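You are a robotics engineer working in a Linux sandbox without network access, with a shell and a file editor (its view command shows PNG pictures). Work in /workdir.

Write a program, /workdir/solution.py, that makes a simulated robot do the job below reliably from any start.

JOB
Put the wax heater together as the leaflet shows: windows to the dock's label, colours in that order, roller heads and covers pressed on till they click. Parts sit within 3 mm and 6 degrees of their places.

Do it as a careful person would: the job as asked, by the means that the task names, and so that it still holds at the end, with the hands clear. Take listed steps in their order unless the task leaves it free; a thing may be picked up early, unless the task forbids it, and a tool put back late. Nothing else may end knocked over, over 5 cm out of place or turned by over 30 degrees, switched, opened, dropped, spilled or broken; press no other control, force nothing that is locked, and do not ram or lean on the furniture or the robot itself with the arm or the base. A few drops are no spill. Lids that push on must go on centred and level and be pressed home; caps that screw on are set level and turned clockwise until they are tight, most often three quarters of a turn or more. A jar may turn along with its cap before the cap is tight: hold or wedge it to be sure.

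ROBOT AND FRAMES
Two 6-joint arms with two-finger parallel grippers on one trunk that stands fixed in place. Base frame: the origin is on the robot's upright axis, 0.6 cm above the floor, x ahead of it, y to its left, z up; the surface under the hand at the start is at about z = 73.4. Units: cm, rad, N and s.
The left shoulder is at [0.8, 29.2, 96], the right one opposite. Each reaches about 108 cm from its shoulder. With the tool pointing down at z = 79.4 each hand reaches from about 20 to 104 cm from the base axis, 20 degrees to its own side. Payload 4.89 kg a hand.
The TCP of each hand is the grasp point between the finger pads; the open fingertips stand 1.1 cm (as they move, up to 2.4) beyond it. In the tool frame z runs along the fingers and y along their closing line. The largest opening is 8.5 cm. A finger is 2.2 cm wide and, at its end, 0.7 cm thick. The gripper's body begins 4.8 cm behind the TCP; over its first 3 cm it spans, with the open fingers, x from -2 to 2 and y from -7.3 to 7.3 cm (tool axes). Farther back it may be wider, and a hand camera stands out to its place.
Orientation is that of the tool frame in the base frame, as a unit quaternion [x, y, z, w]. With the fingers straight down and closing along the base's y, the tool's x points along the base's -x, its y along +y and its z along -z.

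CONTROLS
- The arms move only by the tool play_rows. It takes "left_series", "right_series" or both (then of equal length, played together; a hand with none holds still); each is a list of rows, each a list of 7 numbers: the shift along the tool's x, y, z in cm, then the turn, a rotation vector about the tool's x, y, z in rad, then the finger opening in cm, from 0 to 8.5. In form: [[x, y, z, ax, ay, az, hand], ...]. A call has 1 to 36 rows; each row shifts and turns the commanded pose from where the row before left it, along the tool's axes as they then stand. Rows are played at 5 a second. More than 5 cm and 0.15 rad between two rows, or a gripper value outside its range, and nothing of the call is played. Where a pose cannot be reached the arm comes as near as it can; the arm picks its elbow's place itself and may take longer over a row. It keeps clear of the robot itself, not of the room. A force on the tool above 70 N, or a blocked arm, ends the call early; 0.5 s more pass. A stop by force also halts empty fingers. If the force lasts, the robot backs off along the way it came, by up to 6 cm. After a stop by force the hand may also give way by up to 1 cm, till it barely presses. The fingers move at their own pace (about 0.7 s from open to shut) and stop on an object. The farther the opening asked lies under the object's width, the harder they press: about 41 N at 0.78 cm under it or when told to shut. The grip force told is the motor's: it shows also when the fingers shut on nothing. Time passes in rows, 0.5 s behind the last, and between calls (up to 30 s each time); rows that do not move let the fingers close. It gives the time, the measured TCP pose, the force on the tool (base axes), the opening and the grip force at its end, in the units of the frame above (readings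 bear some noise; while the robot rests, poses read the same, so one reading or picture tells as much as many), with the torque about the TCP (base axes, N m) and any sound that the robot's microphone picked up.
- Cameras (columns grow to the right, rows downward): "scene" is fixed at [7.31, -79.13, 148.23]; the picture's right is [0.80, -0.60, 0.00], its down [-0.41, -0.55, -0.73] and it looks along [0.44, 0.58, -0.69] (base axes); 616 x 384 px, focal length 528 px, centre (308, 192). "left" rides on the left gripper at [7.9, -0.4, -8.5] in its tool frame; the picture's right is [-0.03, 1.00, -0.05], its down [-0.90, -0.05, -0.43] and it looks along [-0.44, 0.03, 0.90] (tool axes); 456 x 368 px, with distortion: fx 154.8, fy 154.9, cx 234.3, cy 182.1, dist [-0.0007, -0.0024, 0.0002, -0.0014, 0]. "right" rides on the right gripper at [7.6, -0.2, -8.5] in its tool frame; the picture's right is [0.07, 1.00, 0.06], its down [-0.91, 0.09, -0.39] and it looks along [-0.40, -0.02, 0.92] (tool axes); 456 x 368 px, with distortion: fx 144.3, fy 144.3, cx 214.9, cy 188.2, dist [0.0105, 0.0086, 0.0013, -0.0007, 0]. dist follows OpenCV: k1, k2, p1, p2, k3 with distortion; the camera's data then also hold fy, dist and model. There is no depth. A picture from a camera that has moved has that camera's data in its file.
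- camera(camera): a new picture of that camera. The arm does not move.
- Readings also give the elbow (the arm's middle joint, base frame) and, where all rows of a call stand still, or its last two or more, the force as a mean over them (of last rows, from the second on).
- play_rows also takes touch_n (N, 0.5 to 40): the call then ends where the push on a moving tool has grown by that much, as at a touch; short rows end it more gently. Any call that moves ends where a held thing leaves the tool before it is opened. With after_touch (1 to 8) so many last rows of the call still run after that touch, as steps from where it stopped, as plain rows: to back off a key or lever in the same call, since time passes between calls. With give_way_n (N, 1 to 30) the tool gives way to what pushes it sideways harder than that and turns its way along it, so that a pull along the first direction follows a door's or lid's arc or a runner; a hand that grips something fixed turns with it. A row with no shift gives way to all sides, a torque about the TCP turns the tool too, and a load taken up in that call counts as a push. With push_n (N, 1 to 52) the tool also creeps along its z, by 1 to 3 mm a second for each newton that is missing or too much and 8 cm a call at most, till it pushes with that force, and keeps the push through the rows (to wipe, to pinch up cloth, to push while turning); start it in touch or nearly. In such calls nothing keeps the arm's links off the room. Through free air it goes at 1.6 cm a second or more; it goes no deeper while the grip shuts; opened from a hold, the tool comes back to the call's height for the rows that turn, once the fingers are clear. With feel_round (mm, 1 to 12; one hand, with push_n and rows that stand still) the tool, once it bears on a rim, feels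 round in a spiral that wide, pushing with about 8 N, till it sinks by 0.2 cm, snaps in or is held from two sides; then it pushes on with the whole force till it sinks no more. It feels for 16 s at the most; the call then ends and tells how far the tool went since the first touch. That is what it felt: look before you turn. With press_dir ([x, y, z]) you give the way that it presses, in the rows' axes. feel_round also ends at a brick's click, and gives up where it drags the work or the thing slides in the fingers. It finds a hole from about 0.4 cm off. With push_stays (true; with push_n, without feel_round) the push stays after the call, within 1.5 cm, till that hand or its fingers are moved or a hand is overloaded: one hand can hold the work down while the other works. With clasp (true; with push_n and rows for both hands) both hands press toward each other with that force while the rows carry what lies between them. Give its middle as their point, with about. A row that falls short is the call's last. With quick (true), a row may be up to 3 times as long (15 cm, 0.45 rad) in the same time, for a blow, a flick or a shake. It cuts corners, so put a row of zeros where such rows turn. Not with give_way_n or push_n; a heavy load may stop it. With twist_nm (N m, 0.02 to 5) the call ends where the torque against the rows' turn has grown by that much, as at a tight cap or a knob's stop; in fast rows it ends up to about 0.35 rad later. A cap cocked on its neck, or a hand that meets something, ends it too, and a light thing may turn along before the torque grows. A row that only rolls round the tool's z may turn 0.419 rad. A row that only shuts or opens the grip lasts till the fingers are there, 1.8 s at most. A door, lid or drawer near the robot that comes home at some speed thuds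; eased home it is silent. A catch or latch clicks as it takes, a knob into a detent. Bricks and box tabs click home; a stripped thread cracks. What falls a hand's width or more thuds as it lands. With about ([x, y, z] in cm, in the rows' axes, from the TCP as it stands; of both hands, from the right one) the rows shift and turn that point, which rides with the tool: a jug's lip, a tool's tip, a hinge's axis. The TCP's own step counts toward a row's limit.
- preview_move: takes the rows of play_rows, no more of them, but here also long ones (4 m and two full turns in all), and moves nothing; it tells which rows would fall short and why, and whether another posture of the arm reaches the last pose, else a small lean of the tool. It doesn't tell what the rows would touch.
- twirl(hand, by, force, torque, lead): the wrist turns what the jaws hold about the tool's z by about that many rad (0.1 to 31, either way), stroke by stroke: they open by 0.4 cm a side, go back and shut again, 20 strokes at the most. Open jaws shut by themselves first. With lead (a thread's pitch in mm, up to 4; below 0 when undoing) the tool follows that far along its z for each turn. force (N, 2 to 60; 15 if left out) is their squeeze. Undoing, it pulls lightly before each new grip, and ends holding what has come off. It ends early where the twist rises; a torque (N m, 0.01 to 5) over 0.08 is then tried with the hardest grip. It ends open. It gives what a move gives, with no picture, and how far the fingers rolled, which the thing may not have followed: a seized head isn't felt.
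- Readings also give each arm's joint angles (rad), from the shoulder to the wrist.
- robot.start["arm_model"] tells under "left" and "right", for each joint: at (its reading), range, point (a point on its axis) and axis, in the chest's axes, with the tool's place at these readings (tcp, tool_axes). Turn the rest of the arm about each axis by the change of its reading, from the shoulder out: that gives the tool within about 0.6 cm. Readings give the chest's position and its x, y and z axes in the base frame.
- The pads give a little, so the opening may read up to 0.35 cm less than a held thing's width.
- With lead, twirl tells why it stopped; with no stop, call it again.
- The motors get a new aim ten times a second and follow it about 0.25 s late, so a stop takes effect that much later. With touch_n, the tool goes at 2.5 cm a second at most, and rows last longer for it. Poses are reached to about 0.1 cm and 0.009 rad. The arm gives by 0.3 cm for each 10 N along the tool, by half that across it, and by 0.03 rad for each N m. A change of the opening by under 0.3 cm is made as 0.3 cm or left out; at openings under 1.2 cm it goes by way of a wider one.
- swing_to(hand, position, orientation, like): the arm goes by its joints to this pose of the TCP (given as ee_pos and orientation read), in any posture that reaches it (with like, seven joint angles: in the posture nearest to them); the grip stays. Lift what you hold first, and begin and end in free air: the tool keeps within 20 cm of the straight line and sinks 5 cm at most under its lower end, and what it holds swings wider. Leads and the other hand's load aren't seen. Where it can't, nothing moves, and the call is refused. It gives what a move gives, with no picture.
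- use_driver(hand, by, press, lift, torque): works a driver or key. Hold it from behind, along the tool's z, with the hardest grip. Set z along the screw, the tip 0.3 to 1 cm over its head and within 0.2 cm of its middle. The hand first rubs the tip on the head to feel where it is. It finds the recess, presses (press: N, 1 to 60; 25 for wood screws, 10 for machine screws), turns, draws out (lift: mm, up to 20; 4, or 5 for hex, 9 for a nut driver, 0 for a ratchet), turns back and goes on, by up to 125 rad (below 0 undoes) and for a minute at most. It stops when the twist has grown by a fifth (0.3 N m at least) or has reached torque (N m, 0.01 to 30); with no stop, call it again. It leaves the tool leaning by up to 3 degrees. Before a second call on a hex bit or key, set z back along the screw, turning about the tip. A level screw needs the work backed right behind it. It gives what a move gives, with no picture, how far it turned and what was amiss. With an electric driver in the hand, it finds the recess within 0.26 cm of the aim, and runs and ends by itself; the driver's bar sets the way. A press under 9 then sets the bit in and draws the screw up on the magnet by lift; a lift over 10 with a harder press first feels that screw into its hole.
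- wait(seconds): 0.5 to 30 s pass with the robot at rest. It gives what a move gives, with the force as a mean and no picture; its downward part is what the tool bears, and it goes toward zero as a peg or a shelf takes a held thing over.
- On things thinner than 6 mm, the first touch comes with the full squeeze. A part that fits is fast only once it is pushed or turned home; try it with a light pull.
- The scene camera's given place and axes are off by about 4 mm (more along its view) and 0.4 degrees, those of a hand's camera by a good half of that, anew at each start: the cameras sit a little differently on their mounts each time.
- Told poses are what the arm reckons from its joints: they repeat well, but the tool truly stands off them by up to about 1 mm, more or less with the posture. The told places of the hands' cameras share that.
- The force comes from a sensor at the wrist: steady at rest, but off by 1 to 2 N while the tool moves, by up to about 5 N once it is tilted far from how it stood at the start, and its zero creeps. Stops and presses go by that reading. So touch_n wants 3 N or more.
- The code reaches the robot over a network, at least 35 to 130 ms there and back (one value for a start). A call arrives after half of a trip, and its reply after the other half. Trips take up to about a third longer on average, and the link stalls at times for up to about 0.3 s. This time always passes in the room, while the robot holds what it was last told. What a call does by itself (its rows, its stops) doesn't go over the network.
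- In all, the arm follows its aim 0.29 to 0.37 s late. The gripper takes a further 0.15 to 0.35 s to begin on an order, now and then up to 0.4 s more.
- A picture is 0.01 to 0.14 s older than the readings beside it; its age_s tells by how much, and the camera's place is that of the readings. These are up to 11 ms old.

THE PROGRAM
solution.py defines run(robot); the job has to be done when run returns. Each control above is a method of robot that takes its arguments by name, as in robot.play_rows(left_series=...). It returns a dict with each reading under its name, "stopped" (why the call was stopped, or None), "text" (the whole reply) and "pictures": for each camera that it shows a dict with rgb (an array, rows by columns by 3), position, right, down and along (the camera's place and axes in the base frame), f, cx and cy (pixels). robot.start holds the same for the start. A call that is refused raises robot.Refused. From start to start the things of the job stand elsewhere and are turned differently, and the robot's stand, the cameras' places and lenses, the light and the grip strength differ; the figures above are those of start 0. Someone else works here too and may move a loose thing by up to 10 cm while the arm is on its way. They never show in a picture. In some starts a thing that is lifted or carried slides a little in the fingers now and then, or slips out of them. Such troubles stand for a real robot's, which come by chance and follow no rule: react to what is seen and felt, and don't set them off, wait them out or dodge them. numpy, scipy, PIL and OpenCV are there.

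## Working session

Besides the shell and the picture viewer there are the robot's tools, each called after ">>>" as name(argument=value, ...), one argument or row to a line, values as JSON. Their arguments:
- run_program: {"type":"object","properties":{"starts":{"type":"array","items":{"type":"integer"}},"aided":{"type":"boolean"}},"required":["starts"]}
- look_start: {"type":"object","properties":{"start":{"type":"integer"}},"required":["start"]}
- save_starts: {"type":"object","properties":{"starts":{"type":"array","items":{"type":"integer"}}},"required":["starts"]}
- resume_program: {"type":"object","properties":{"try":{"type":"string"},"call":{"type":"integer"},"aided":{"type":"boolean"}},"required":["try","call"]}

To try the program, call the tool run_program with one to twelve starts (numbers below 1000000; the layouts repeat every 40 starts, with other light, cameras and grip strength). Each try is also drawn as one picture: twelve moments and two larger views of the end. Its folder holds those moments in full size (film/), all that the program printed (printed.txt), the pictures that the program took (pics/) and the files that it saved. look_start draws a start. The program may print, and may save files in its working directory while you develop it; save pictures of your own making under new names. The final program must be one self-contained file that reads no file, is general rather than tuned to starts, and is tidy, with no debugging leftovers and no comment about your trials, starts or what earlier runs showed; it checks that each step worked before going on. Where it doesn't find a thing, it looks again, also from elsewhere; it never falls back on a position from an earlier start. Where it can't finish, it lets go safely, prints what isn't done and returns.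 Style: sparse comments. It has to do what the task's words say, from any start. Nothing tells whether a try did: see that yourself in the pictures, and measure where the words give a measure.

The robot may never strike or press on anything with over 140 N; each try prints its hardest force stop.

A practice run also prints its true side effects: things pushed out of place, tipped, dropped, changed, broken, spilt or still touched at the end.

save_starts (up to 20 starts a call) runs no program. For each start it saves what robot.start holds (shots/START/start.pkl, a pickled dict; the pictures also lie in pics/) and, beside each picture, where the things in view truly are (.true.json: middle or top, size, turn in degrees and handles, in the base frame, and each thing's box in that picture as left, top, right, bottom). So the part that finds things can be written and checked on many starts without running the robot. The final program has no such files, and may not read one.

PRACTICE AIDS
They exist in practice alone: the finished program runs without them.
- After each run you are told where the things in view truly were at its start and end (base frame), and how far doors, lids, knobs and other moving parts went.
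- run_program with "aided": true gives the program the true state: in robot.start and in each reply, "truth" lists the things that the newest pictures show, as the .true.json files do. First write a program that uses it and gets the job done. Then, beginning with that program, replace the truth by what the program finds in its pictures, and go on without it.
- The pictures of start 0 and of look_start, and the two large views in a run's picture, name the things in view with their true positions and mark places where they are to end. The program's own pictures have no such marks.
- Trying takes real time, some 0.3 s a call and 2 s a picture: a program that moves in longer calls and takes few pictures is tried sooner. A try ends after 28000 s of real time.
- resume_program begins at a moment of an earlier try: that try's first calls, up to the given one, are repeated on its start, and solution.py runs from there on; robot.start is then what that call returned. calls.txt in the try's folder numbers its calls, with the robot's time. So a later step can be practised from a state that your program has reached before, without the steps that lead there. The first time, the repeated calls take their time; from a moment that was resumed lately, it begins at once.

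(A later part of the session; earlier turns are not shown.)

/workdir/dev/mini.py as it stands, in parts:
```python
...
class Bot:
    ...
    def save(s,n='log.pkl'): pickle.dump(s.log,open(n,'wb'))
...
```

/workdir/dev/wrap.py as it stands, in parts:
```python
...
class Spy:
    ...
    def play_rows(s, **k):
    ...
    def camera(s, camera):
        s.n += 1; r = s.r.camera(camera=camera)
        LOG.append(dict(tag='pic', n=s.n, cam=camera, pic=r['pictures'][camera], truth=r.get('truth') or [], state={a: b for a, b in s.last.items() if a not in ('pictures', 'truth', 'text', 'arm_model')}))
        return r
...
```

>>> run_program(
  starts=[214,215,216,217,218,219,220,221,222,223],
)

```text
start 214: the program ran to its end; ended at 996 s after 397 calls; force stops 0; side effects: none; picture: runs/036_start214/film.png
truly, at the start (base frame, cm): cartridge heater middle [37.2, 15.2, 80.3], turned 71.0 degrees; yellow wax cartridge middle [43.1, -30.6, 80.6], turned 179.0 degrees; cartridge heater middle [31.5, 26.0, 80.3], turned -56.0 degrees; pink wax cartridge middle [47.4, -25.9, 80.6], turned 85.0 degrees; cartridge heater middle [50.3, 27.4, 80.3], turned 16.0 degrees; green wax cartridge middle [27.8, -9.4, 80.6], turned -98.0 degrees; roller head middle [55.0, -0.3, 76.1], turned 75.0 degrees; dust cover middle [27.5, -32.3, 76.2], turned 148.0 degrees; roller head middle [48.3, 21.4, 76.1], turned -23.0 degrees; dust cover middle [28.8, 1.1, 76.7], turned 141.0 degrees; roller head middle [39.2, 32.3, 74.9], turned -49.0 degrees; dust cover middle [28.9, -15.9, 76.7], turned -4.0 degrees; wax heater leaflet middle [73.9, -14.3, 87.1], turned -107.0 degrees; towel middle [76.9, 32.2, 76.3], its own corners [[87.3, 34.6, 76.0], [82.4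, 25.1, 74.1], [82.9, 26.1, 74.7], [72.2, 45.2, 74.9]], 23% lying open; heater dock middle [47.7, -1.3, 76.8], turned -95.0 degrees; black job board middle [43.2, -0.9, 75.5], turned -95.0 degrees
truly, at the end (base frame, cm): cartridge heater middle [47.1, -8.9, 81.5], turned -95.0 degrees; yellow wax cartridge middle [48.5, 6.2, 84.2], turned -95.0 degrees; cartridge heater middle [47.8, -1.4, 81.5], turned -95.0 degrees; pink wax cartridge middle [47.8, -1.5, 84.2], turned 85.0 degrees; cartridge heater middle [48.5, 6.2, 81.5], turned -95.0 degrees; green wax cartridge middle [47.1, -8.9, 84.2], turned -95.0 degrees; roller head middle [48.6, 6.2, 90.5], turned -96.0 degrees; dust cover middle [47.1, -8.9, 89.6], turned -94.0 degrees; roller head middle [47.8, -1.5, 90.5], turned 85.0 degrees; dust cover middle [47.8, -1.4, 89.6], turned 85.0 degrees; roller head middle [47.1, -8.9, 90.5], turned -95.0 degrees; dust cover middle [48.5, 6.2, 89.6], turned 84.0 degrees; pump head middle [51.5, -79.8, 80.6], turned -95.0 degrees

start 215: the program ran to its end; ended at 1099 s after 451 calls; force stops 0; side effects: none; picture: runs/036_start215/film.png
truly, at the start (base frame, cm): cartridge heater middle [33.1, 0.4, 80.8], turned -45.0 degrees; yellow wax cartridge middle [55.4, -34.4, 79.9], turned -156.0 degrees; cartridge heater middle [40.2, 30.2, 79.6], turned -2.0 degrees; pink wax cartridge middle [57.7, -25.0, 81.1], turned 97.0 degrees; cartridge heater middle [54.9, 27.0, 80.8], turned -94.0 degrees; green wax cartridge middle [60.4, -17.7, 81.1], turned -174.0 degrees; roller head middle [41.0, 16.5, 76.7], turned 136.0 degrees; dust cover middle [39.6, -37.0, 76.0], turned 40.0 degrees; roller head middle [37.4, -18.6, 76.7],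 turned 170.0 degrees; dust cover middle [34.1, -11.8, 77.2], turned -86.0 degrees; roller head middle [35.2, 22.3, 76.7], turned 94.0 degrees; dust cover middle [63.7, -4.7, 77.2], turned -24.0 degrees; towel middle [73.6, 38.2, 76.8], its own corners [[83.2, 42.8, 76.6], [80.6, 32.4, 74.6], [80.8, 33.6, 75.2], [66.1, 49.8, 75.4]], 23% lying open; wax heater leaflet middle [80.9, -3.3, 87.6], turned -81.0 degrees; heater dock middle [52.5, -0.9, 77.3], turned -83.0 degrees; black job board middle [48.1, -1.5, 76.0], turned -83.0 degrees
truly, at the end (base frame, cm): cartridge heater middle [52.6, -0.9, 82.0], turned -83.0 degrees; yellow wax cartridge middle [51.6, 6.6, 84.7], turned -83.0 degrees; cartridge heater middle [53.6, -8.5, 82.0], turned -83.0 degrees; pink wax cartridge middle [52.6, -1.0, 84.7], turned 98.0 degrees; cartridge heater middle [51.6, 6.7, 82.0], turned -83.0 degrees; green wax cartridge middle [53.6, -8.6, 84.7], turned -83.0 degrees; roller head middle [52.6, -1.0, 91.0], turned -83.0 degrees; dust cover middle [53.6, -8.5, 90.1], turned 97.0 degrees; roller head middle [53.6, -8.6, 91.0], turned 97.0 degrees; dust cover middle [52.6, -0.9, 90.1], turned -83.0 degrees; roller head middle [51.6, 6.6, 91.0], turned -83.0 degrees; dust cover middle [51.6, 6.7, 90.1], turned 97.0 degrees

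start 216: the program ran to its end; ended at 1161 s after 469 calls; force stops 0; side effects: none; picture: runs/036_start216/film.png
truly, at the start (base frame, cm): cartridge heater middle [76.8, 21.8, 80.1], turned -102.0 degrees; yellow wax cartridge middle [76.1, -34.6, 79.2], turned -20.0 degrees; cartridge heater middle [86.7, 20.7, 80.1], turned 144.0 degrees; pink wax cartridge middle [71.5, -20.8, 80.4], turned 57.0 degrees; cartridge heater middle [82.2, 32.3, 78.9], turned -102.0 degrees; green wax cartridge middle [84.0, -25.5, 80.4], turned 93.0 degrees; roller head middle [59.5, 3.3, 75.9], turned -100.0 degrees; dust cover middle [88.7, -5.0, 76.5], turned -78.0 degrees; roller head middle [86.7, 8.6, 75.9], turned 71.0 degrees; dust cover middle [61.8, -10.2, 76.5], turned 90.0 degrees; roller head middle [62.8, 12.2, 75.9], turned -74.0 degrees; dust cover middle [93.0, -13.8, 76.5], turned -151.0 degrees; black job board middle [75.6, -1.6, 75.3], turned -85.0 degrees; heater dock middle [80.0, -1.3, 76.6], turned -85.0 degrees
truly, at the end (base frame, cm): cartridge heater middle [80.1, -1.3, 81.3], turned -85.0 degrees; yellow wax cartridge middle [79.6, 6.4, 84.0], turned 94.0 degrees; cartridge heater middle [79.5, 6.3, 81.3], turned -86.0 degrees; pink wax cartridge middle [80.2, -1.4, 84.0], turned 95.0 degrees; cartridge heater middle [80.7, -8.9, 81.3], turned -86.0 degrees; green wax cartridge middle [80.8, -8.9, 84.0], turned 94.0 degrees; roller head middle [79.5, 6.4, 90.3], turned 95.0 degrees; dust cover middle [80.1, -1.3, 89.4], turned 95.0 degrees; roller head middle [80.1, -1.4, 90.3], turned 95.0 degrees; dust cover middle [79.5, 6.3, 89.4], turned 95.0 degrees; roller head middle [80.8, -8.9, 90.3], turned 95.0 degrees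; dust cover middle [80.7, -8.9, 89.4], turned 95.0 degrees

start 217: the program ran to its end; ended at 1039 s after 398 calls; force stops 0; side effects: none; picture: runs/036_start217/film.png
truly, at the start (base frame, cm): cartridge heater middle [55.9, 34.5, 79.4], turned 98.0 degrees; yellow wax cartridge middle [37.6, -27.0, 80.9], turned 77.0 degrees; cartridge heater middle [43.5, 25.9, 80.6], turned 64.0 degrees; pink wax cartridge middle [58.5, -13.3, 80.9], turned 102.0 degrees; cartridge heater middle [51.6, 28.1, 80.6], turned 8.0 degrees; green wax cartridge middle [51.6, -24.1, 80.9], turned 86.0 degrees; roller head middle [60.2, 0.0, 76.4], turned -74.0 degrees; dust cover middle [33.2, 0.6, 77.0], turned 21.0 degrees; roller head middle [46.0, -16.6, 76.4], turned 97.0 degrees; dust cover middle [42.3, 17.3, 77.0], turned -89.0 degrees; roller head middle [61.5, 20.7, 76.4], turned -129.0 degrees; dust cover middle [34.5, 12.4, 77.0], turned -34.0 degrees; wax heater leaflet middle [77.7, -7.0, 87.3], turned -87.0 degrees; heater dock middle [51.7, 0.5, 77.1], turned -95.0 degrees; towel middle [80.7, 34.2, 76.5], its own corners [[91.0, 36.6, 76.3], [86.3, 27.0, 74.4], [86.7, 28.1, 74.9], [75.9, 47.1, 75.2]], 23% lying open; black job board middle [47.2, 0.9, 75.8], turned -95.0 degrees
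truly, at the end (base frame, cm): cartridge heater middle [51.8, 0.5, 81.8], turned -95.0 degrees; yellow wax cartridge middle [52.4, 8.0, 84.5], turned -95.0 degrees; cartridge heater middle [51.1, -7.1, 81.8], turned -95.0 degrees; pink wax cartridge middle [51.8, 0.5, 84.5], turned 85.0 degrees; cartridge heater middle [52.4, 8.0, 81.8], turned -95.0 degrees; roller head middle [52.4, 8.0, 90.8], turned 85.0 degrees; dust cover middle [51.1, -7.1, 89.9], turned -95.0 degrees; dust cover middle [52.4, 8.0, 89.9], turned -95.0 degrees; pump head middle [55.9, -78.0, 80.9], turned -95.0 degrees

start 218: the program ran to its end; ended at 1210 s after 497 calls; force stops 0; side effects: none; picture: runs/036_start218/film.png
truly, at the start (base frame, cm): cartridge heater middle [48.3, 27.2, 79.7], turned -20.0 degrees; yellow wax cartridge middle [82.9, -40.0, 75.6], turned -173.0 degrees; cartridge heater middle [46.5, 15.2, 80.9], turned -71.0 degrees; pink wax cartridge middle [85.0, -19.3, 81.2], turned 123.0 degrees; cartridge heater middle [53.4, 20.2, 80.9], turned -147.0 degrees; green wax cartridge middle [95.1, -29.9, 76.8], turned 122.0 degrees; roller head middle [41.7, 11.6, 76.8], turned -10.0 degrees; dust cover middle [84.2, -7.7, 77.3], turned 109.0 degrees; roller head middle [53.7, -8.7, 76.8], turned -61.0 degrees; dust cover middle [59.5, -15.5, 77.3], turned 24.0 degrees; roller head middle [66.6, 22.8, 76.8], turned -13.0 degrees; dust cover middle [65.9, -20.4, 77.3], turned 47.0 degrees; towel middle [71.9, 44.5, 76.9], its own corners [[78.5, 52.8, 76.7], [80.7, 42.3, 74.7], [80.4, 43.5, 75.3], [60.1, 51.7, 75.5]], 23% lying open; wax heater leaflet middle [94.1, 15.9, 87.7], turned -46.0 degrees; black job board middle [66.2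, -2.4, 76.1], turned -57.0 degrees; heater dock middle [69.9, 0.1, 77.4], turned -57.0 degrees
truly, at the end (base frame, cm): cartridge heater middle [69.9, 0.1, 82.1], turned -56.0 degrees; yellow wax cartridge middle [65.7, 6.4, 84.9], turned -57.0 degrees; cartridge heater middle [65.8, 6.4, 82.1], turned -57.0 degrees; pink wax cartridge middle [70.0, 0.2, 84.8], turned 124.0 degrees; cartridge heater middle [74.1, -6.3, 82.1], turned -57.0 degrees; green wax cartridge middle [74.1, -6.4, 84.8], turned -57.0 degrees; roller head middle [65.7, 6.4, 91.1], turned 123.0 degrees; dust cover middle [74.1, -6.3, 90.2], turned 124.0 degrees; roller head middle [74.1, -6.4, 91.1], turned 123.0 degrees; dust cover middle [69.9, 0.1, 90.2], turned 124.0 degrees; roller head middle [69.9, 0.2, 91.1], turned 124.0 degrees; dust cover middle [65.8, 6.4, 90.2], turned 123.0 degrees

start 219: the program ran to its end; ended at 895 s after 374 calls; force stops 0; side effects: none; picture: runs/036_start219/film.png
truly, at the start (base frame, cm): cartridge heater middle [51.7, 7.0, 80.7], turned -140.0 degrees; yellow wax cartridge middle [60.5, -25.3, 79.8], turned -169.0 degrees; cartridge heater middle [54.6, 24.2, 80.7], turned -92.0 degrees; pink wax cartridge middle [79.0, -5.6, 81.0], turned 4.0 degrees; cartridge heater middle [78.8, 31.9, 80.7], turned -46.0 degrees; green wax cartridge middle [62.9, -14.8, 81.0], turned -100.0 degrees; roller head middle [85.0, 27.9, 76.5], turned -12.0 degrees; dust cover middle [45.0, -10.1, 77.1], turned 71.0 degrees; roller head middle [53.8, 39.7, 75.6], turned 55.0 degrees; dust cover middle [47.3, -22.9, 76.5], turned 35.0 degrees; roller head middle [64.6, 41.9, 75.3], turned -78.0 degrees; dust cover middle [74.0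, -10.4, 77.1], turned -45.0 degrees; heater dock middle [70.5, 5.6, 77.2], turned -103.0 degrees; black job board middle [66.1, 6.6, 75.9], turned -103.0 degrees
truly, at the end (base frame, cm): cartridge heater middle [72.2, 13.0, 81.9], turned -104.0 degrees; yellow wax cartridge middle [72.3, 12.9, 84.6], turned -104.0 degrees; cartridge heater middle [70.4, 5.6, 81.9], turned -103.0 degrees; pink wax cartridge middle [70.5, 5.6, 84.6], turned 77.0 degrees; cartridge heater middle [68.7, -1.8, 81.9], turned -103.0 degrees; green wax cartridge middle [68.7, -1.7, 84.6], turned -103.0 degrees; roller head middle [72.3, 12.9, 90.9], turned 76.0 degrees; dust cover middle [68.7, -1.8, 90.0], turned 77.0 degrees; roller head middle [70.5, 5.6, 90.8], turned 77.0 degrees; dust cover middle [70.4, 5.6, 90.0], turned 77.0 degrees; roller head middle [68.7, -1.7, 90.8], turned 77.0 degrees; dust cover middle [72.2, 13.0, 90.0], turned 77.0 degrees; pump head middle [63.4, -72.7, 81.0], turned -103.0 degrees

start 220: the program ran to its end; ended at 1664 s after 609 calls; force stops 0; side effects: none; picture: runs/036_start220/film.png
truly, at the start (base frame, cm): cartridge heater middle [26.1, 35.8, 77.4], turned -86.0 degrees; yellow wax cartridge middle [40.2, -35.8, 80.2], turned -159.0 degrees; cartridge heater middle [50.6, 22.6, 81.1], turned 4.0 degrees; pink wax cartridge middle [52.7, -39.3, 76.9], turned -171.0 degrees; cartridge heater middle [46.2, 32.5, 79.9], turned -165.0 degrees; green wax cartridge middle [39.4, -11.1, 81.4], turned -150.0 degrees; roller head middle [35.4, 18.5, 76.9], turned 4.0 degrees; dust cover middle [28.8, -20.8, 77.5], turned 50.0 degrees; roller head middle [32.2, 2.5, 76.9], turned -162.0 degrees; dust cover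 middle [43.7, 18.0, 77.5], turned 116.0 degrees; roller head middle [57.1, 7.3, 76.9], turned -36.0 degrees; dust cover middle [58.1, -10.2, 77.5], turned -123.0 degrees; wax heater leaflet middle [73.5, -1.0, 87.8], turned -87.0 degrees; towel middle [70.0, 37.6, 77.0], its own corners [[79.7, 41.8, 76.8], [76.7, 31.6, 74.8], [77.0, 32.7, 75.4], [63.0, 49.5, 75.7]], 23% lying open; heater dock middle [47.4, -0.7, 77.6], turned -85.0 degrees; black job board middle [43.0, -1.1, 76.3], turned -85.0 degrees
truly, at the end (base frame, cm): cartridge heater middle [48.2, -8.3, 82.3], turned -85.0 degrees; dust cover middle [48.2, -8.3, 90.4], turned 95.0 degrees; pump head middle [65.5, -77.2, 81.4], turned -85.0 degrees

start 221: the program ran to its end; ended at 1124 s after 457 calls; force stops 0; side effects: none; picture: runs/036_start221/film.png
truly, at the start (base frame, cm): cartridge heater middle [62.5, 21.3, 79.6], turned -45.0 degrees; yellow wax cartridge middle [75.0, -38.6, 74.2], turned -175.0 degrees; cartridge heater middle [68.5, 27.8, 79.6], turned 82.0 degrees; pink wax cartridge middle [80.3, -21.3, 79.9], turned -114.0 degrees; cartridge heater middle [84.8, 27.7, 79.6], turned 166.0 degrees; green wax cartridge middle [63.6, -40.9, 74.2], turned 152.0 degrees; roller head middle [61.8, 2.1, 75.4], turned -49.0 degrees; dust cover middle [66.1, -15.3, 76.0], turned 91.0 degrees; roller head middle [59.5, 10.4, 75.4], turned -17.0 degrees; dust cover middle [67.7, 13.6, 76.0], turned -85.0 degrees; roller head middle [75.6, 21.2, 75.4], turned -16.0 degrees; dust cover middle [87.0, -14.5, 76.0], turned 19.0 degrees; black job board middle [75.9, 0.8, 74.8], turned -86.0 degrees; heater dock middle [80.4, 1.2, 76.1], turned -86.0 degrees
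truly, at the end (base frame, cm): cartridge heater middle [80.5, 1.2, 80.8], turned -86.0 degrees; yellow wax cartridge middle [79.8, 8.8, 83.5], turned -86.0 degrees; cartridge heater middle [81.0, -6.4, 80.8], turned -86.0 degrees; pink wax cartridge middle [80.5, 1.2, 83.5], turned -86.0 degrees; cartridge heater middle [79.8, 8.7, 80.8], turned -86.0 degrees; green wax cartridge middle [81.0, -6.4, 83.5], turned -86.0 degrees; roller head middle [80.4, 1.2, 89.8], turned 94.0 degrees; dust cover middle [79.8, 8.7, 88.9], turned 94.0 degrees; roller head middle [79.8, 8.7, 89.8], turned 94.0 degrees; dust cover middle [80.5, 1.2, 88.9], turned 94.0 degrees; roller head middle [80.9, -6.4, 89.8], turned 95.0 degrees; dust cover middle [81.0, -6.4, 88.9], turned 94.0 degrees

start 222: the program ran to its end; ended at 1109 s after 448 calls; force stops 0; side effects: none; picture: runs/036_start222/film.png
truly, at the start (base frame, cm): cartridge heater middle [84.3, 21.5, 80.3], turned 141.0 degrees; yellow wax cartridge middle [66.4, -29.8, 80.6], turned 125.0 degrees; cartridge heater middle [67.5, 14.2, 80.3], turned 116.0 degrees; pink wax cartridge middle [71.4, -35.7, 79.4], turned 177.0 degrees; cartridge heater middle [78.9, 18.3, 80.3], turned -21.0 degrees; green wax cartridge middle [78.6, -6.6, 80.6], turned -161.0 degrees; roller head middle [53.9, 27.4, 76.1], turned -56.0 degrees; dust cover middle [64.1, -18.9, 76.7], turned -118.0 degrees; roller head middle [60.3, 22.3, 76.1], turned -177.0 degrees; dust cover middle [56.8, -6.5, 76.7], turned -5.0 degrees; roller head middle [81.2, 9.8, 76.1], turned 105.0 degrees; dust cover middle [73.6, -20.4, 76.7], turned -4.0 degrees; heater dock middle [71.1, -3.4, 76.8], turned -94.0 degrees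; black job board middle [66.6, -3.1, 75.5], turned -94.0 degrees; wax heater leaflet middle [97.0, -10.9, 87.1], turned -88.0 degrees
truly, at the end (base frame, cm): cartridge heater middle [70.6, -11.0, 81.5], turned -94.0 degrees; yellow wax cartridge middle [71.8, 4.3, 84.2], turned 86.0 degrees; cartridge heater middle [71.1, -3.4, 81.5], turned -94.0 degrees; pink wax cartridge middle [71.2, -3.4, 84.2], turned 86.0 degrees; cartridge heater middle [71.7, 4.2, 81.5], turned -94.0 degrees; green wax cartridge middle [70.6, -11.0, 84.2], turned 86.0 degrees; roller head middle [71.1, -3.4, 90.5], turned 85.0 degrees; dust cover middle [71.1, -3.4, 89.6], turned 85.0 degrees; roller head middle [70.6, -11.0, 90.4], turned 86.0 degrees; dust cover middle [71.7, 4.2, 89.6], turned 86.0 degrees; roller head middle [71.7, 4.3, 90.5], turned 85.0 degrees; dust cover middle [70.6, -11.0, 89.6], turned -94.0 degrees

start 223: the program ran to its end; ended at 973 s after 385 calls; force stops 0; side effects: none; picture: runs/036_start223/film.png
truly, at the start (base frame, cm): cartridge heater middle [57.1, 10.0, 79.7], turned 46.0 degrees; yellow wax cartridge middle [53.2, -46.0, 74.3], turned 5.0 degrees; cartridge heater middle [38.4, -3.2, 79.7], turned -105.0 degrees; pink wax cartridge middle [53.9, -33.5, 80.0], turned 90.0 degrees; cartridge heater middle [53.7, 30.7, 76.0], turned -91.0 degrees; green wax cartridge middle [36.4, -45.7, 74.3], turned -6.0 degrees; roller head middle [33.1, -4.7, 75.5], turned -89.0 degrees; dust cover middle [41.7, -21.2, 76.1], turned -108.0 degrees; roller head middle [46.3, -28.0, 75.5], turned -17.0 degrees; dust cover middle [34.8, -13.1, 76.1], turned 167.0 degrees; roller head middle [41.4, 23.9, 74.3], turned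 -128.0 degrees; dust cover middle [61.5, -37.4, 76.1], turned -143.0 degrees; heater dock middle [52.1, -9.0, 76.2], turned -90.0 degrees; black job board middle [47.6, -9.0, 74.9], turned -90.0 degrees; wax heater leaflet middle [81.0, -16.3, 86.4], turned -93.0 degrees; towel middle [78.3, 26.9, 75.6], its own corners [[88.5, 30.1, 75.4], [84.4, 20.2, 73.5], [84.8, 21.3, 74.0], [72.5, 39.4, 74.3]], 23% lying open
truly, at the end (base frame, cm): cartridge heater middle [52.2, -1.3, 80.9], turned -90.0 degrees; yellow wax cartridge middle [52.2, -1.3, 83.6], turned -90.0 degrees; cartridge heater middle [52.1, -8.9, 80.9], turned -90.0 degrees; pink wax cartridge middle [52.1, -8.9, 83.6], turned 89.0 degrees; cartridge heater middle [52.0, -16.5, 80.9], turned -90.0 degrees; green wax cartridge middle [52.0, -16.5, 83.6], turned 90.0 degrees; roller head middle [52.2, -1.3, 89.8], turned 90.0 degrees; dust cover middle [52.1, -8.9, 89.0], turned 90.0 degrees; roller head middle [52.1, -8.9, 89.9], turned 90.0 degrees; dust cover middle [52.0, -16.5, 89.0], turned 90.0 degrees; roller head middle [52.0, -16.5, 89.8], turned 90.0 degrees; dust cover middle [52.2, -1.3, 89.0], turned 89.0 degrees
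```

```bash
cd /workdir; md5sum solution.py; cat dev/clicks.py; for r in runs/036_*; do echo "$r printed=[$(cat $r/printed.txt)] $(ls $r | tr '\n' ' ') pics=$(ls $r/pics | wc -l)"; done; tail -5 runs/036_start220/calls.txt | cut -c1-250; ls runs/036_start220/film; ls runs/036_start220/pics | tail -6
```

```text
3c1f8131edbc9ba2f934e6c835f4d5c6  solution.py
import sys,glob,pickle,re
for f in sorted(glob.glob('/workdir/runs/'+sys.argv[1]+'/log.pkl')):
    L=pickle.load(open(f,'rb'));print(f.split('/')[-2][4:],[l['n'] for l in L if l['tag']=='rows' and re.search('heard.*(snap|click)',l['state']['text'])])
runs/036_start214 printed=[] calls.txt film film.png pics printed.txt solution.py  pics=240
runs/036_start215 printed=[] calls.txt film film.png pics printed.txt solution.py  pics=282
runs/036_start216 printed=[] calls.txt film film.png pics printed.txt solution.py  pics=298
runs/036_start217 printed=[] calls.txt film film.png pics printed.txt solution.py  pics=238
runs/036_start218 printed=[] calls.txt film film.png pics printed.txt solution.py  pics=320
runs/036_start219 printed=[] calls.txt film film.png pics printed.txt solution.py  pics=234
runs/036_start220 printed=[] calls.txt film film.png pics printed.txt solution.py  pics=402
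runs/036_start221 printed=[] calls.txt film film.png pics printed.txt solution.py  pics=286
runs/036_start222 printed=[] calls.txt film film.png pics printed.txt solution.py  pics=254
runs/036_start223 printed=[] calls.txt film film.png pics printed.txt solution.py  pics=234
605 1655.1 s play_rows
606 1656.7 s play_rows
607 1659.0 s play_rows
608 1660.6 s play_rows
609 1664.4 s play_rows
00_0s.png
01_38s.png
02_72s.png
03_171s.png
04_254s.png
05_361s.png
06_496s.png
07_720s.png
08_987s.png
09_1222s.png
10_1429s.png
11_1664s.png
649_right.json
649_right.png
651_right.json
651_right.png
656_right.json
656_right.png
```

View /workdir/runs/036_start220/film.png

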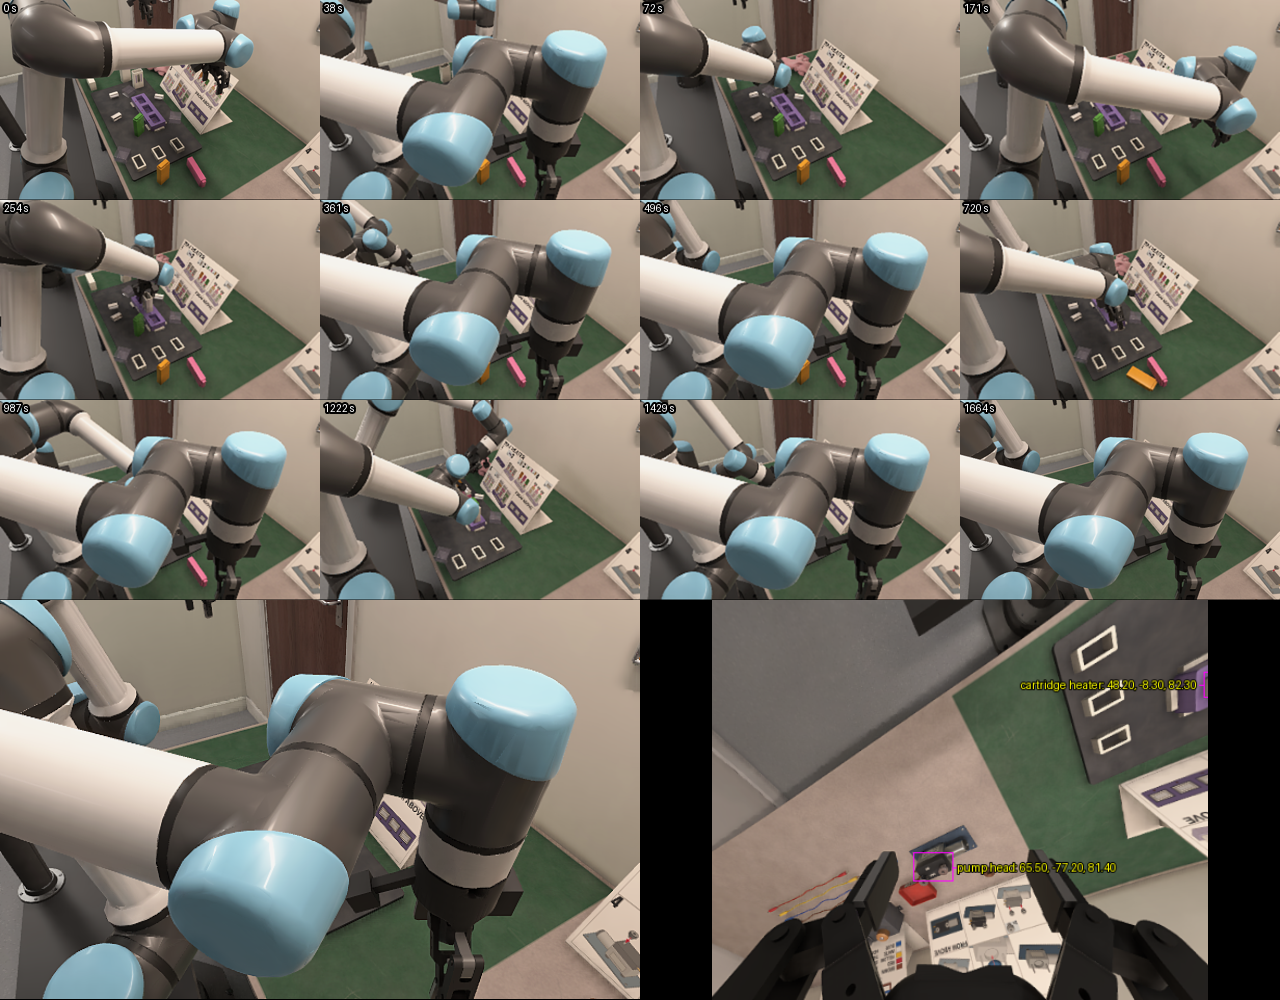

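View /workdir/runs/036_start217/film.png

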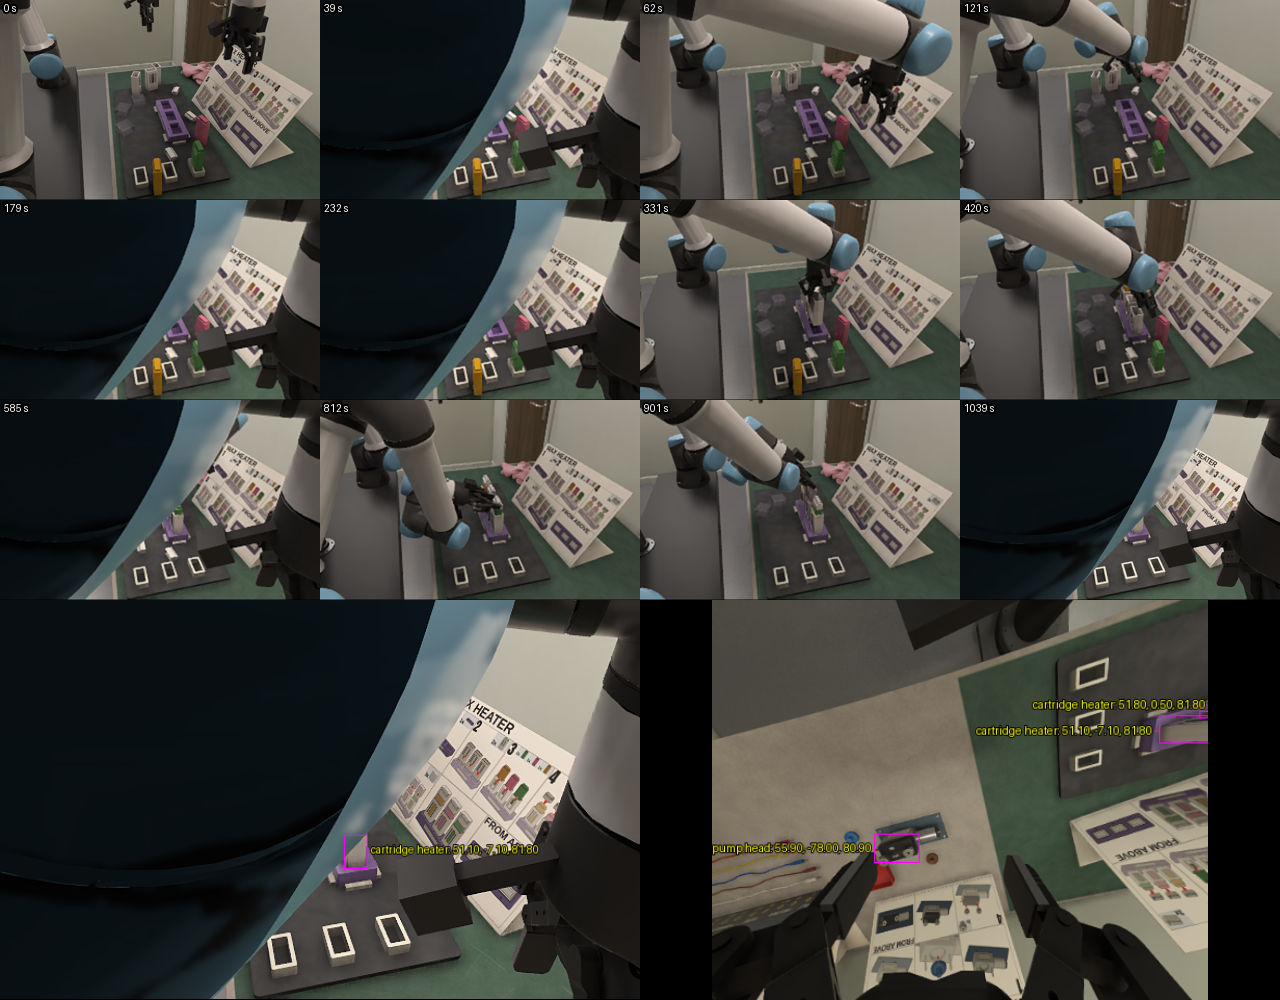

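```bash
cd /workdir && md5sum solution.py && wc -l solution.py && ls runs | tail -15 && ls runs/036_start217/pics | tail -8 && ls runs/036_start220/pics | tail -8 && tail -5 runs/036_start217/calls.txt && tail -5 runs/036_start220/calls.txt
```

```text
3c1f8131edbc9ba2f934e6c835f4d5c6  solution.py
1958 solution.py
035_start129
035_start130
035_start131
035_start132
035_start133
036_start214
036_start215
036_start216
036_start217
036_start218
036_start219
036_start220
036_start221
036_start222
036_start223
426_left.json
426_left.png
428_left.json
428_left.png
432_right.json
432_right.png
438_right.json
438_right.png
647_right.json
647_right.png
649_right.json
649_right.png
651_right.json
651_right.png
656_right.json
656_right.png
394 1029.9 s play_rows
395 1032.3 s play_rows
396 1033.9 s play_rows
397 1037.7 s play_rows
398 1039.3 s play_rows
605 1655.1 s play_rows
606 1656.7 s play_rows
607 1659.0 s play_rows
608 1660.6 s play_rows
609 1664.4 s play_rows
```

```bash
cd /workdir && python3 - <<'E'
from PIL import Image
import glob
for s in (217,220):
    fs=sorted(glob.glob(f'runs/036_start{s}/pics/*.png'))
    print(s,[f.split('/')[-1] for f in fs[-10:]])
    sc=[f for f in fs if 'scene' in f]
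    print([f.split('/')[-1] for f in sc[-5:]])
    ims=[Image.open(f).convert('RGB') for f in fs[-4:]]
    W=Image.new('RGB',(2*800,2*645))
    for i,im in enumerate(ims):
        W.paste(im.resize((800,645),Image.LANCZOS),((i%2)*800,(i//2)*645))
    W.save(f'/tmp/last_{s}.png')
E
```

```text
217 ['402_right.png', '404_right.png', '407_left.png', '411_left.png', '422_left.png', '424_left.png', '426_left.png', '428_left.png', '432_right.png', '438_right.png']
['000_scene.png']
220 ['633_left.png', '635_left.png', '639_right.png', '641_right.png', '643_right.png', '645_right.png', '647_right.png', '649_right.png', '651_right.png', '656_right.png']
['000_scene.png']
```

View /tmp/last_217.png

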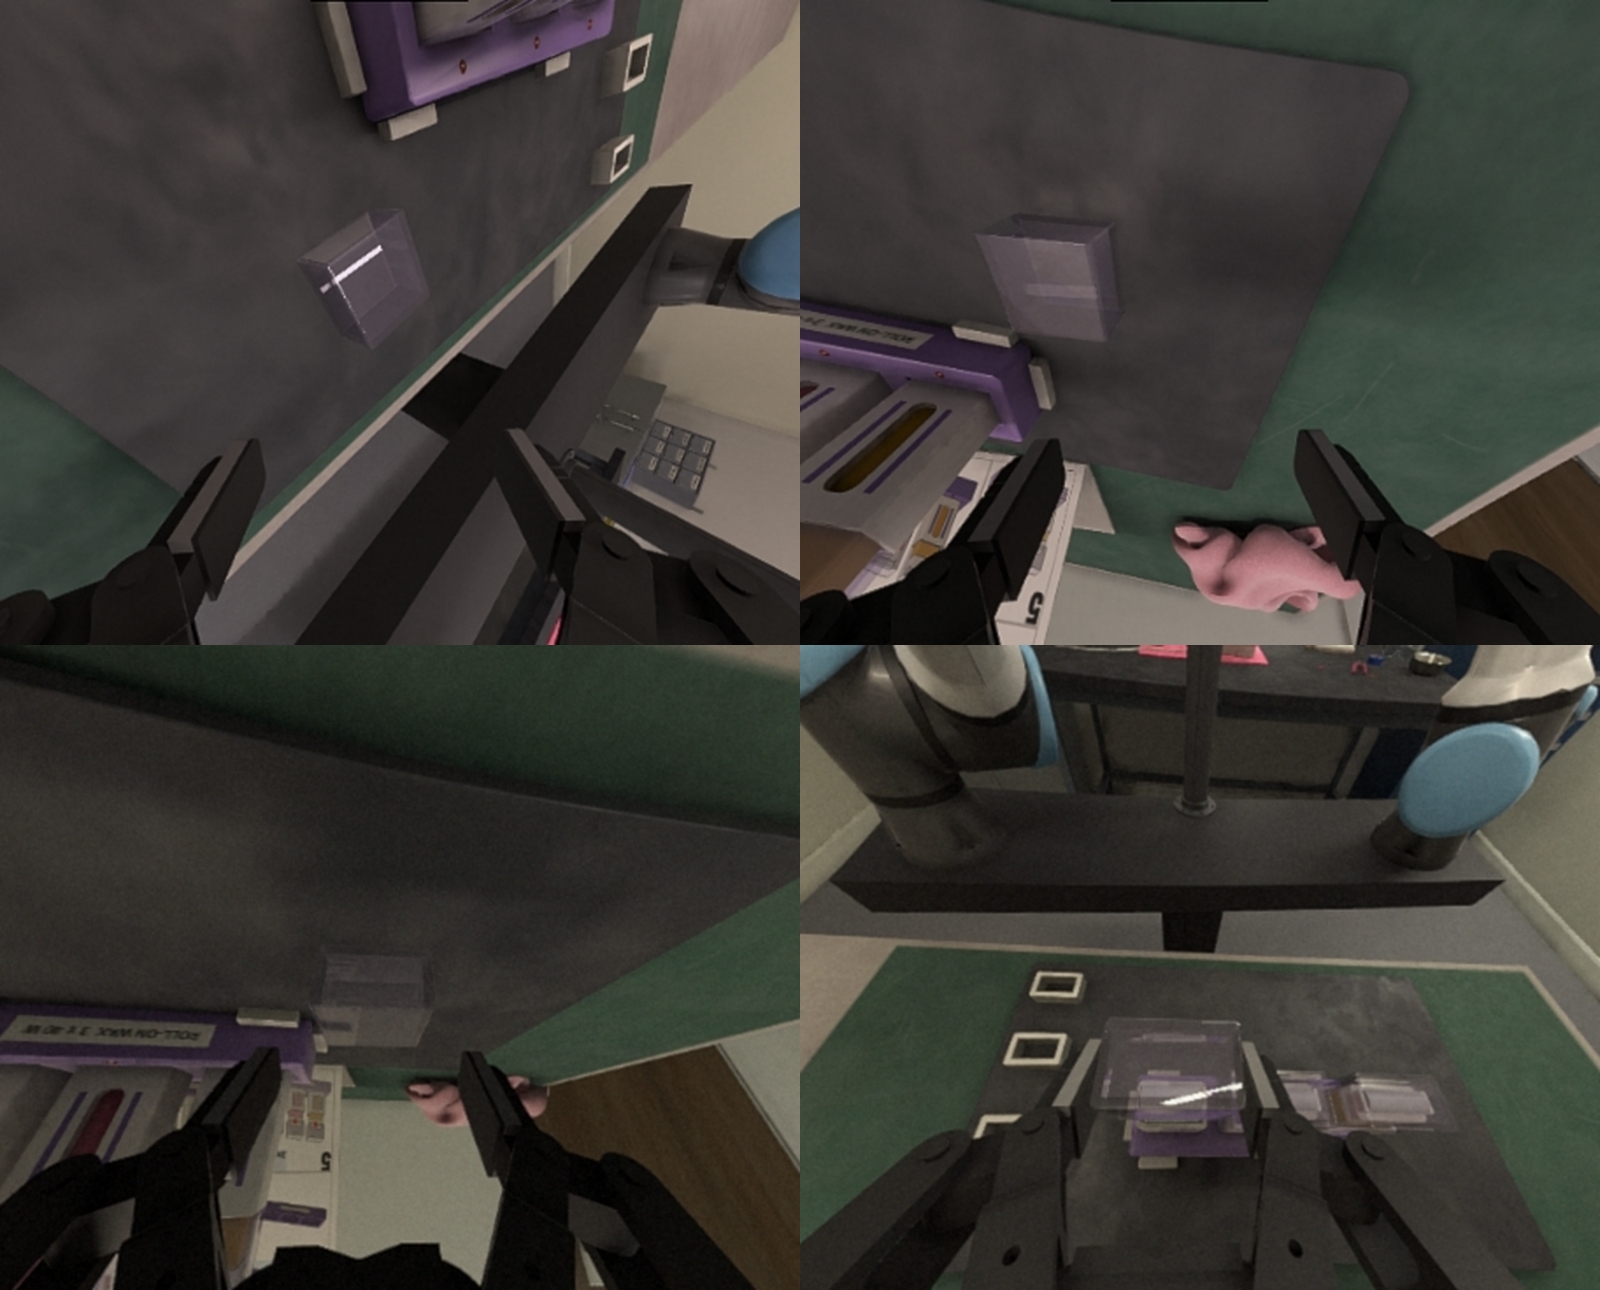

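View /tmp/last_220.png

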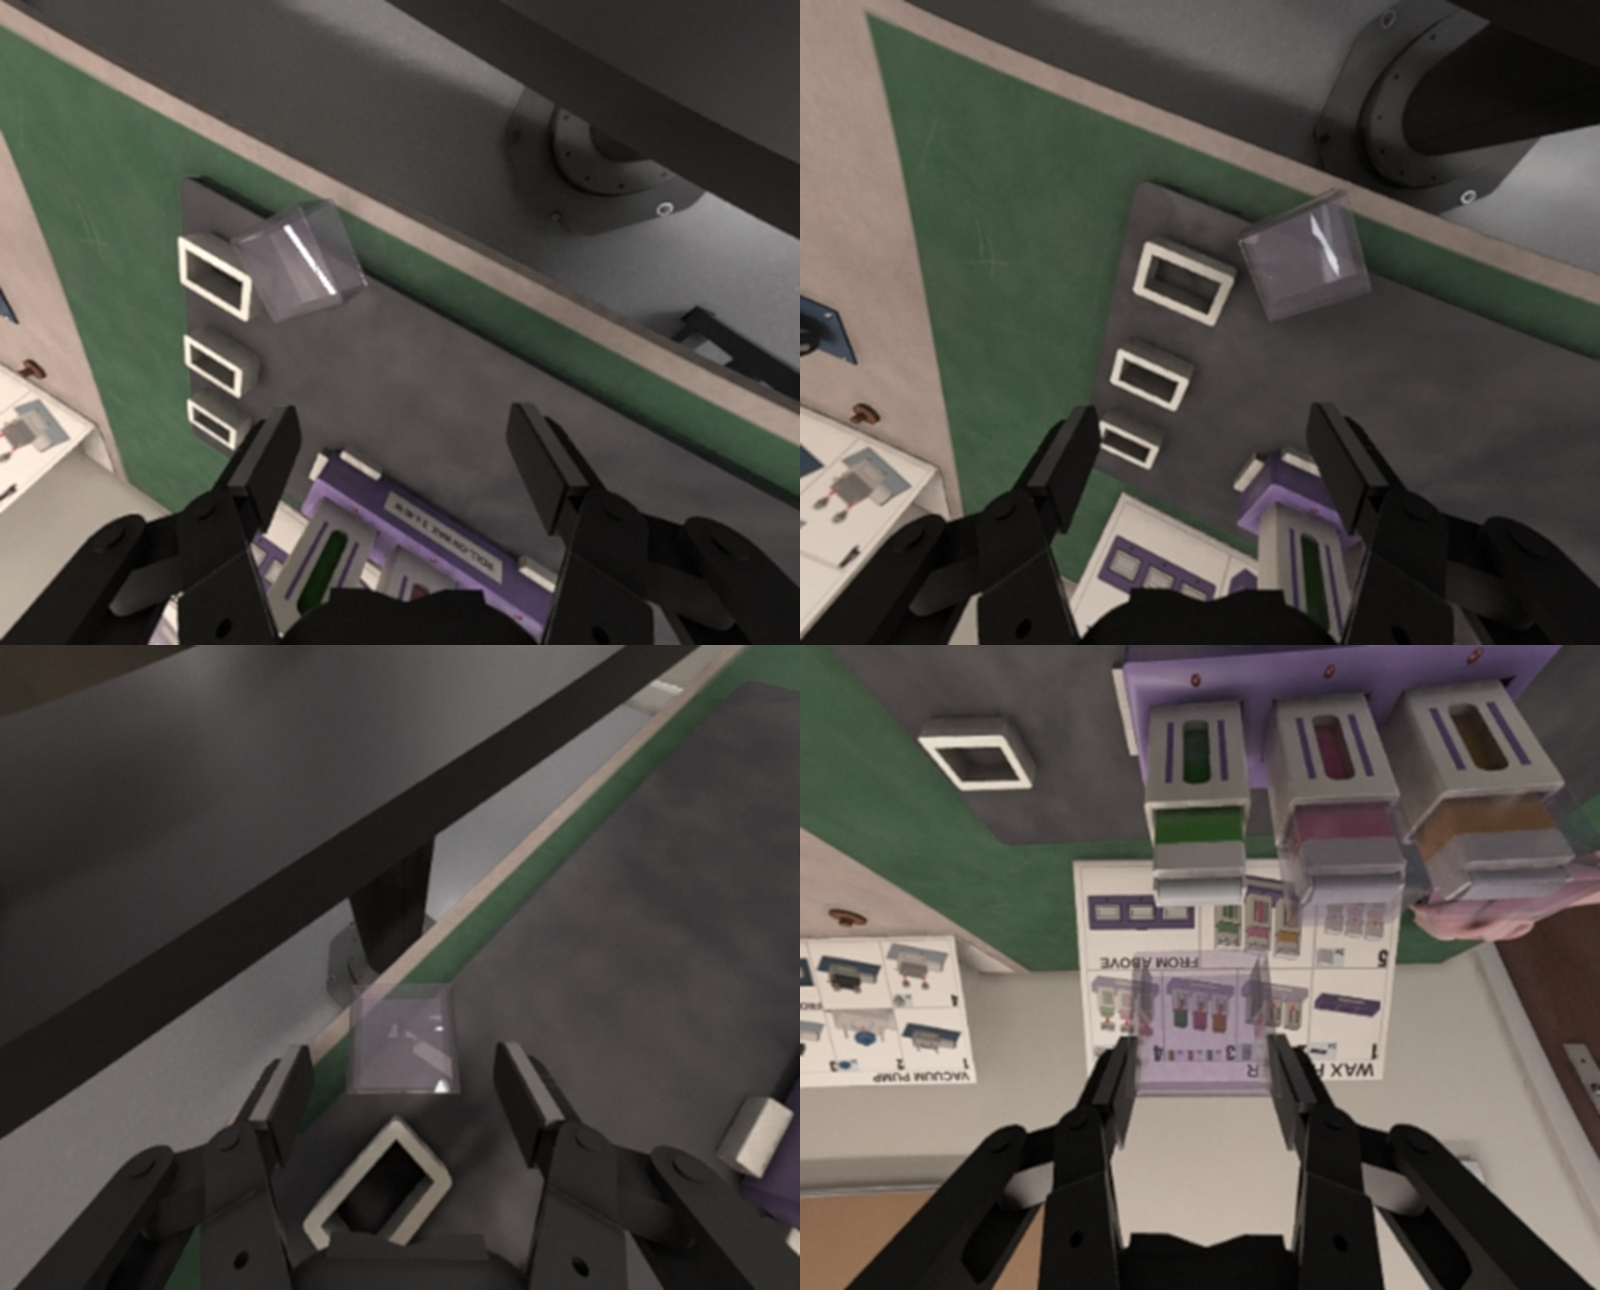

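```bash
cd /workdir && cp solution.py /tmp/solution_final.py && cp solution.py dev/solution_final_v7.py && ls src && grep -n "def park" -A25 src/*.py | head -80; grep -n "def run" -A45 src/*.py | head -90
```

```text
a_geometry.py
b_shapes.py
c_views.py
d_edges.py
e_search.py
f_arms.py
g_plan.py
h_job.py
src/h_job.py:84:    def park(self):
src/h_job.py-85-        if self.active and not self.go(self.active, self.active.park):
src/h_job.py-86-            raise Trouble('no free way to park an arm')
src/h_job.py-87-        self.active = None
src/h_job.py-88-
src/h_job.py-89-    def back_off(self, distance):
src/h_job.py-90-        self.rig.give_way(self.active)
src/h_job.py-91-        tool = self.pose(self.active)
src/h_job.py-92-        path = slid(tool, way_out(tool), np.linspace(0, distance, 6))
src/h_job.py-93-        path = path[np.isfinite(self.active.stretch(path))]
src/h_job.py-94-        if len(path):
src/h_job.py-95-            self.rig.follow(self.active, path[-1:])
src/h_job.py-96-
src/h_job.py-97-    def open_wide(self, arm):
src/h_job.py-98-        """Open the fingers out of the camera's way, where there is room for that."""
src/h_job.py-99-        if arm.clearance(self.pose(arm), OPEN, self.bench.obstacles()) > 0.5:
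src/h_job.py-100-            self.rig.asked[arm.hand] = OPEN
src/h_job.py-101-
src/h_job.py-102-    def look_from(self, arm, tool):
src/h_job.py-103-        self.open_wide(arm)
src/h_job.py-104-        if not self.go(arm, tool):
src/h_job.py-105-            return None
src/h_job.py-106-        if self.rig.asked[arm.hand] != OPEN:
src/h_job.py-107-            self.rig.grip(arm.hand, OPEN)
src/h_job.py-108-        return self.rig.look(arm.hand)
src/h_job.py-109-
src/h_job.py:558:def run(robot):
src/h_job.py-559-    job = Job(robot)
src/h_job.py-560-    for stage in (job.work, job.get_clear, job.empty_hand, job.leave):
src/h_job.py-561-        try:
src/h_job.py-562-            stage()
src/h_job.py-563-        except Exception as trouble:
src/h_job.py-564-            print('Stopped:', trouble)
src/h_job.py-565-    if job.todo:
src/h_job.py-566-        print('Not done:', ', '.join(f'{kind.name} {slot + 1}' for kind, slot in job.todo))
```

```bash
cd /workdir && cat > solution.py <<'E'
import numpy as np
from scipy.spatial.transform import Rotation as Rot


def run(robot):
    s = robot.start
    print(s['right_ee_pos'], s['left_ee_pos'])
    seen = {}
    R = Rot.from_quat(s['right_orientation']).as_matrix()
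    for shift in ([0, -25, 0], [-20, -10, 0]):
        d = R.T @ np.array(shift, float) / 10
        robot.play_rows(right_series=[[*d, 0, 0, 0, 8.5]] * 10)
        r = robot.camera(camera='scene')
        print('----')
        print(r.get('truth'))
E
```

```text
(no output)
```

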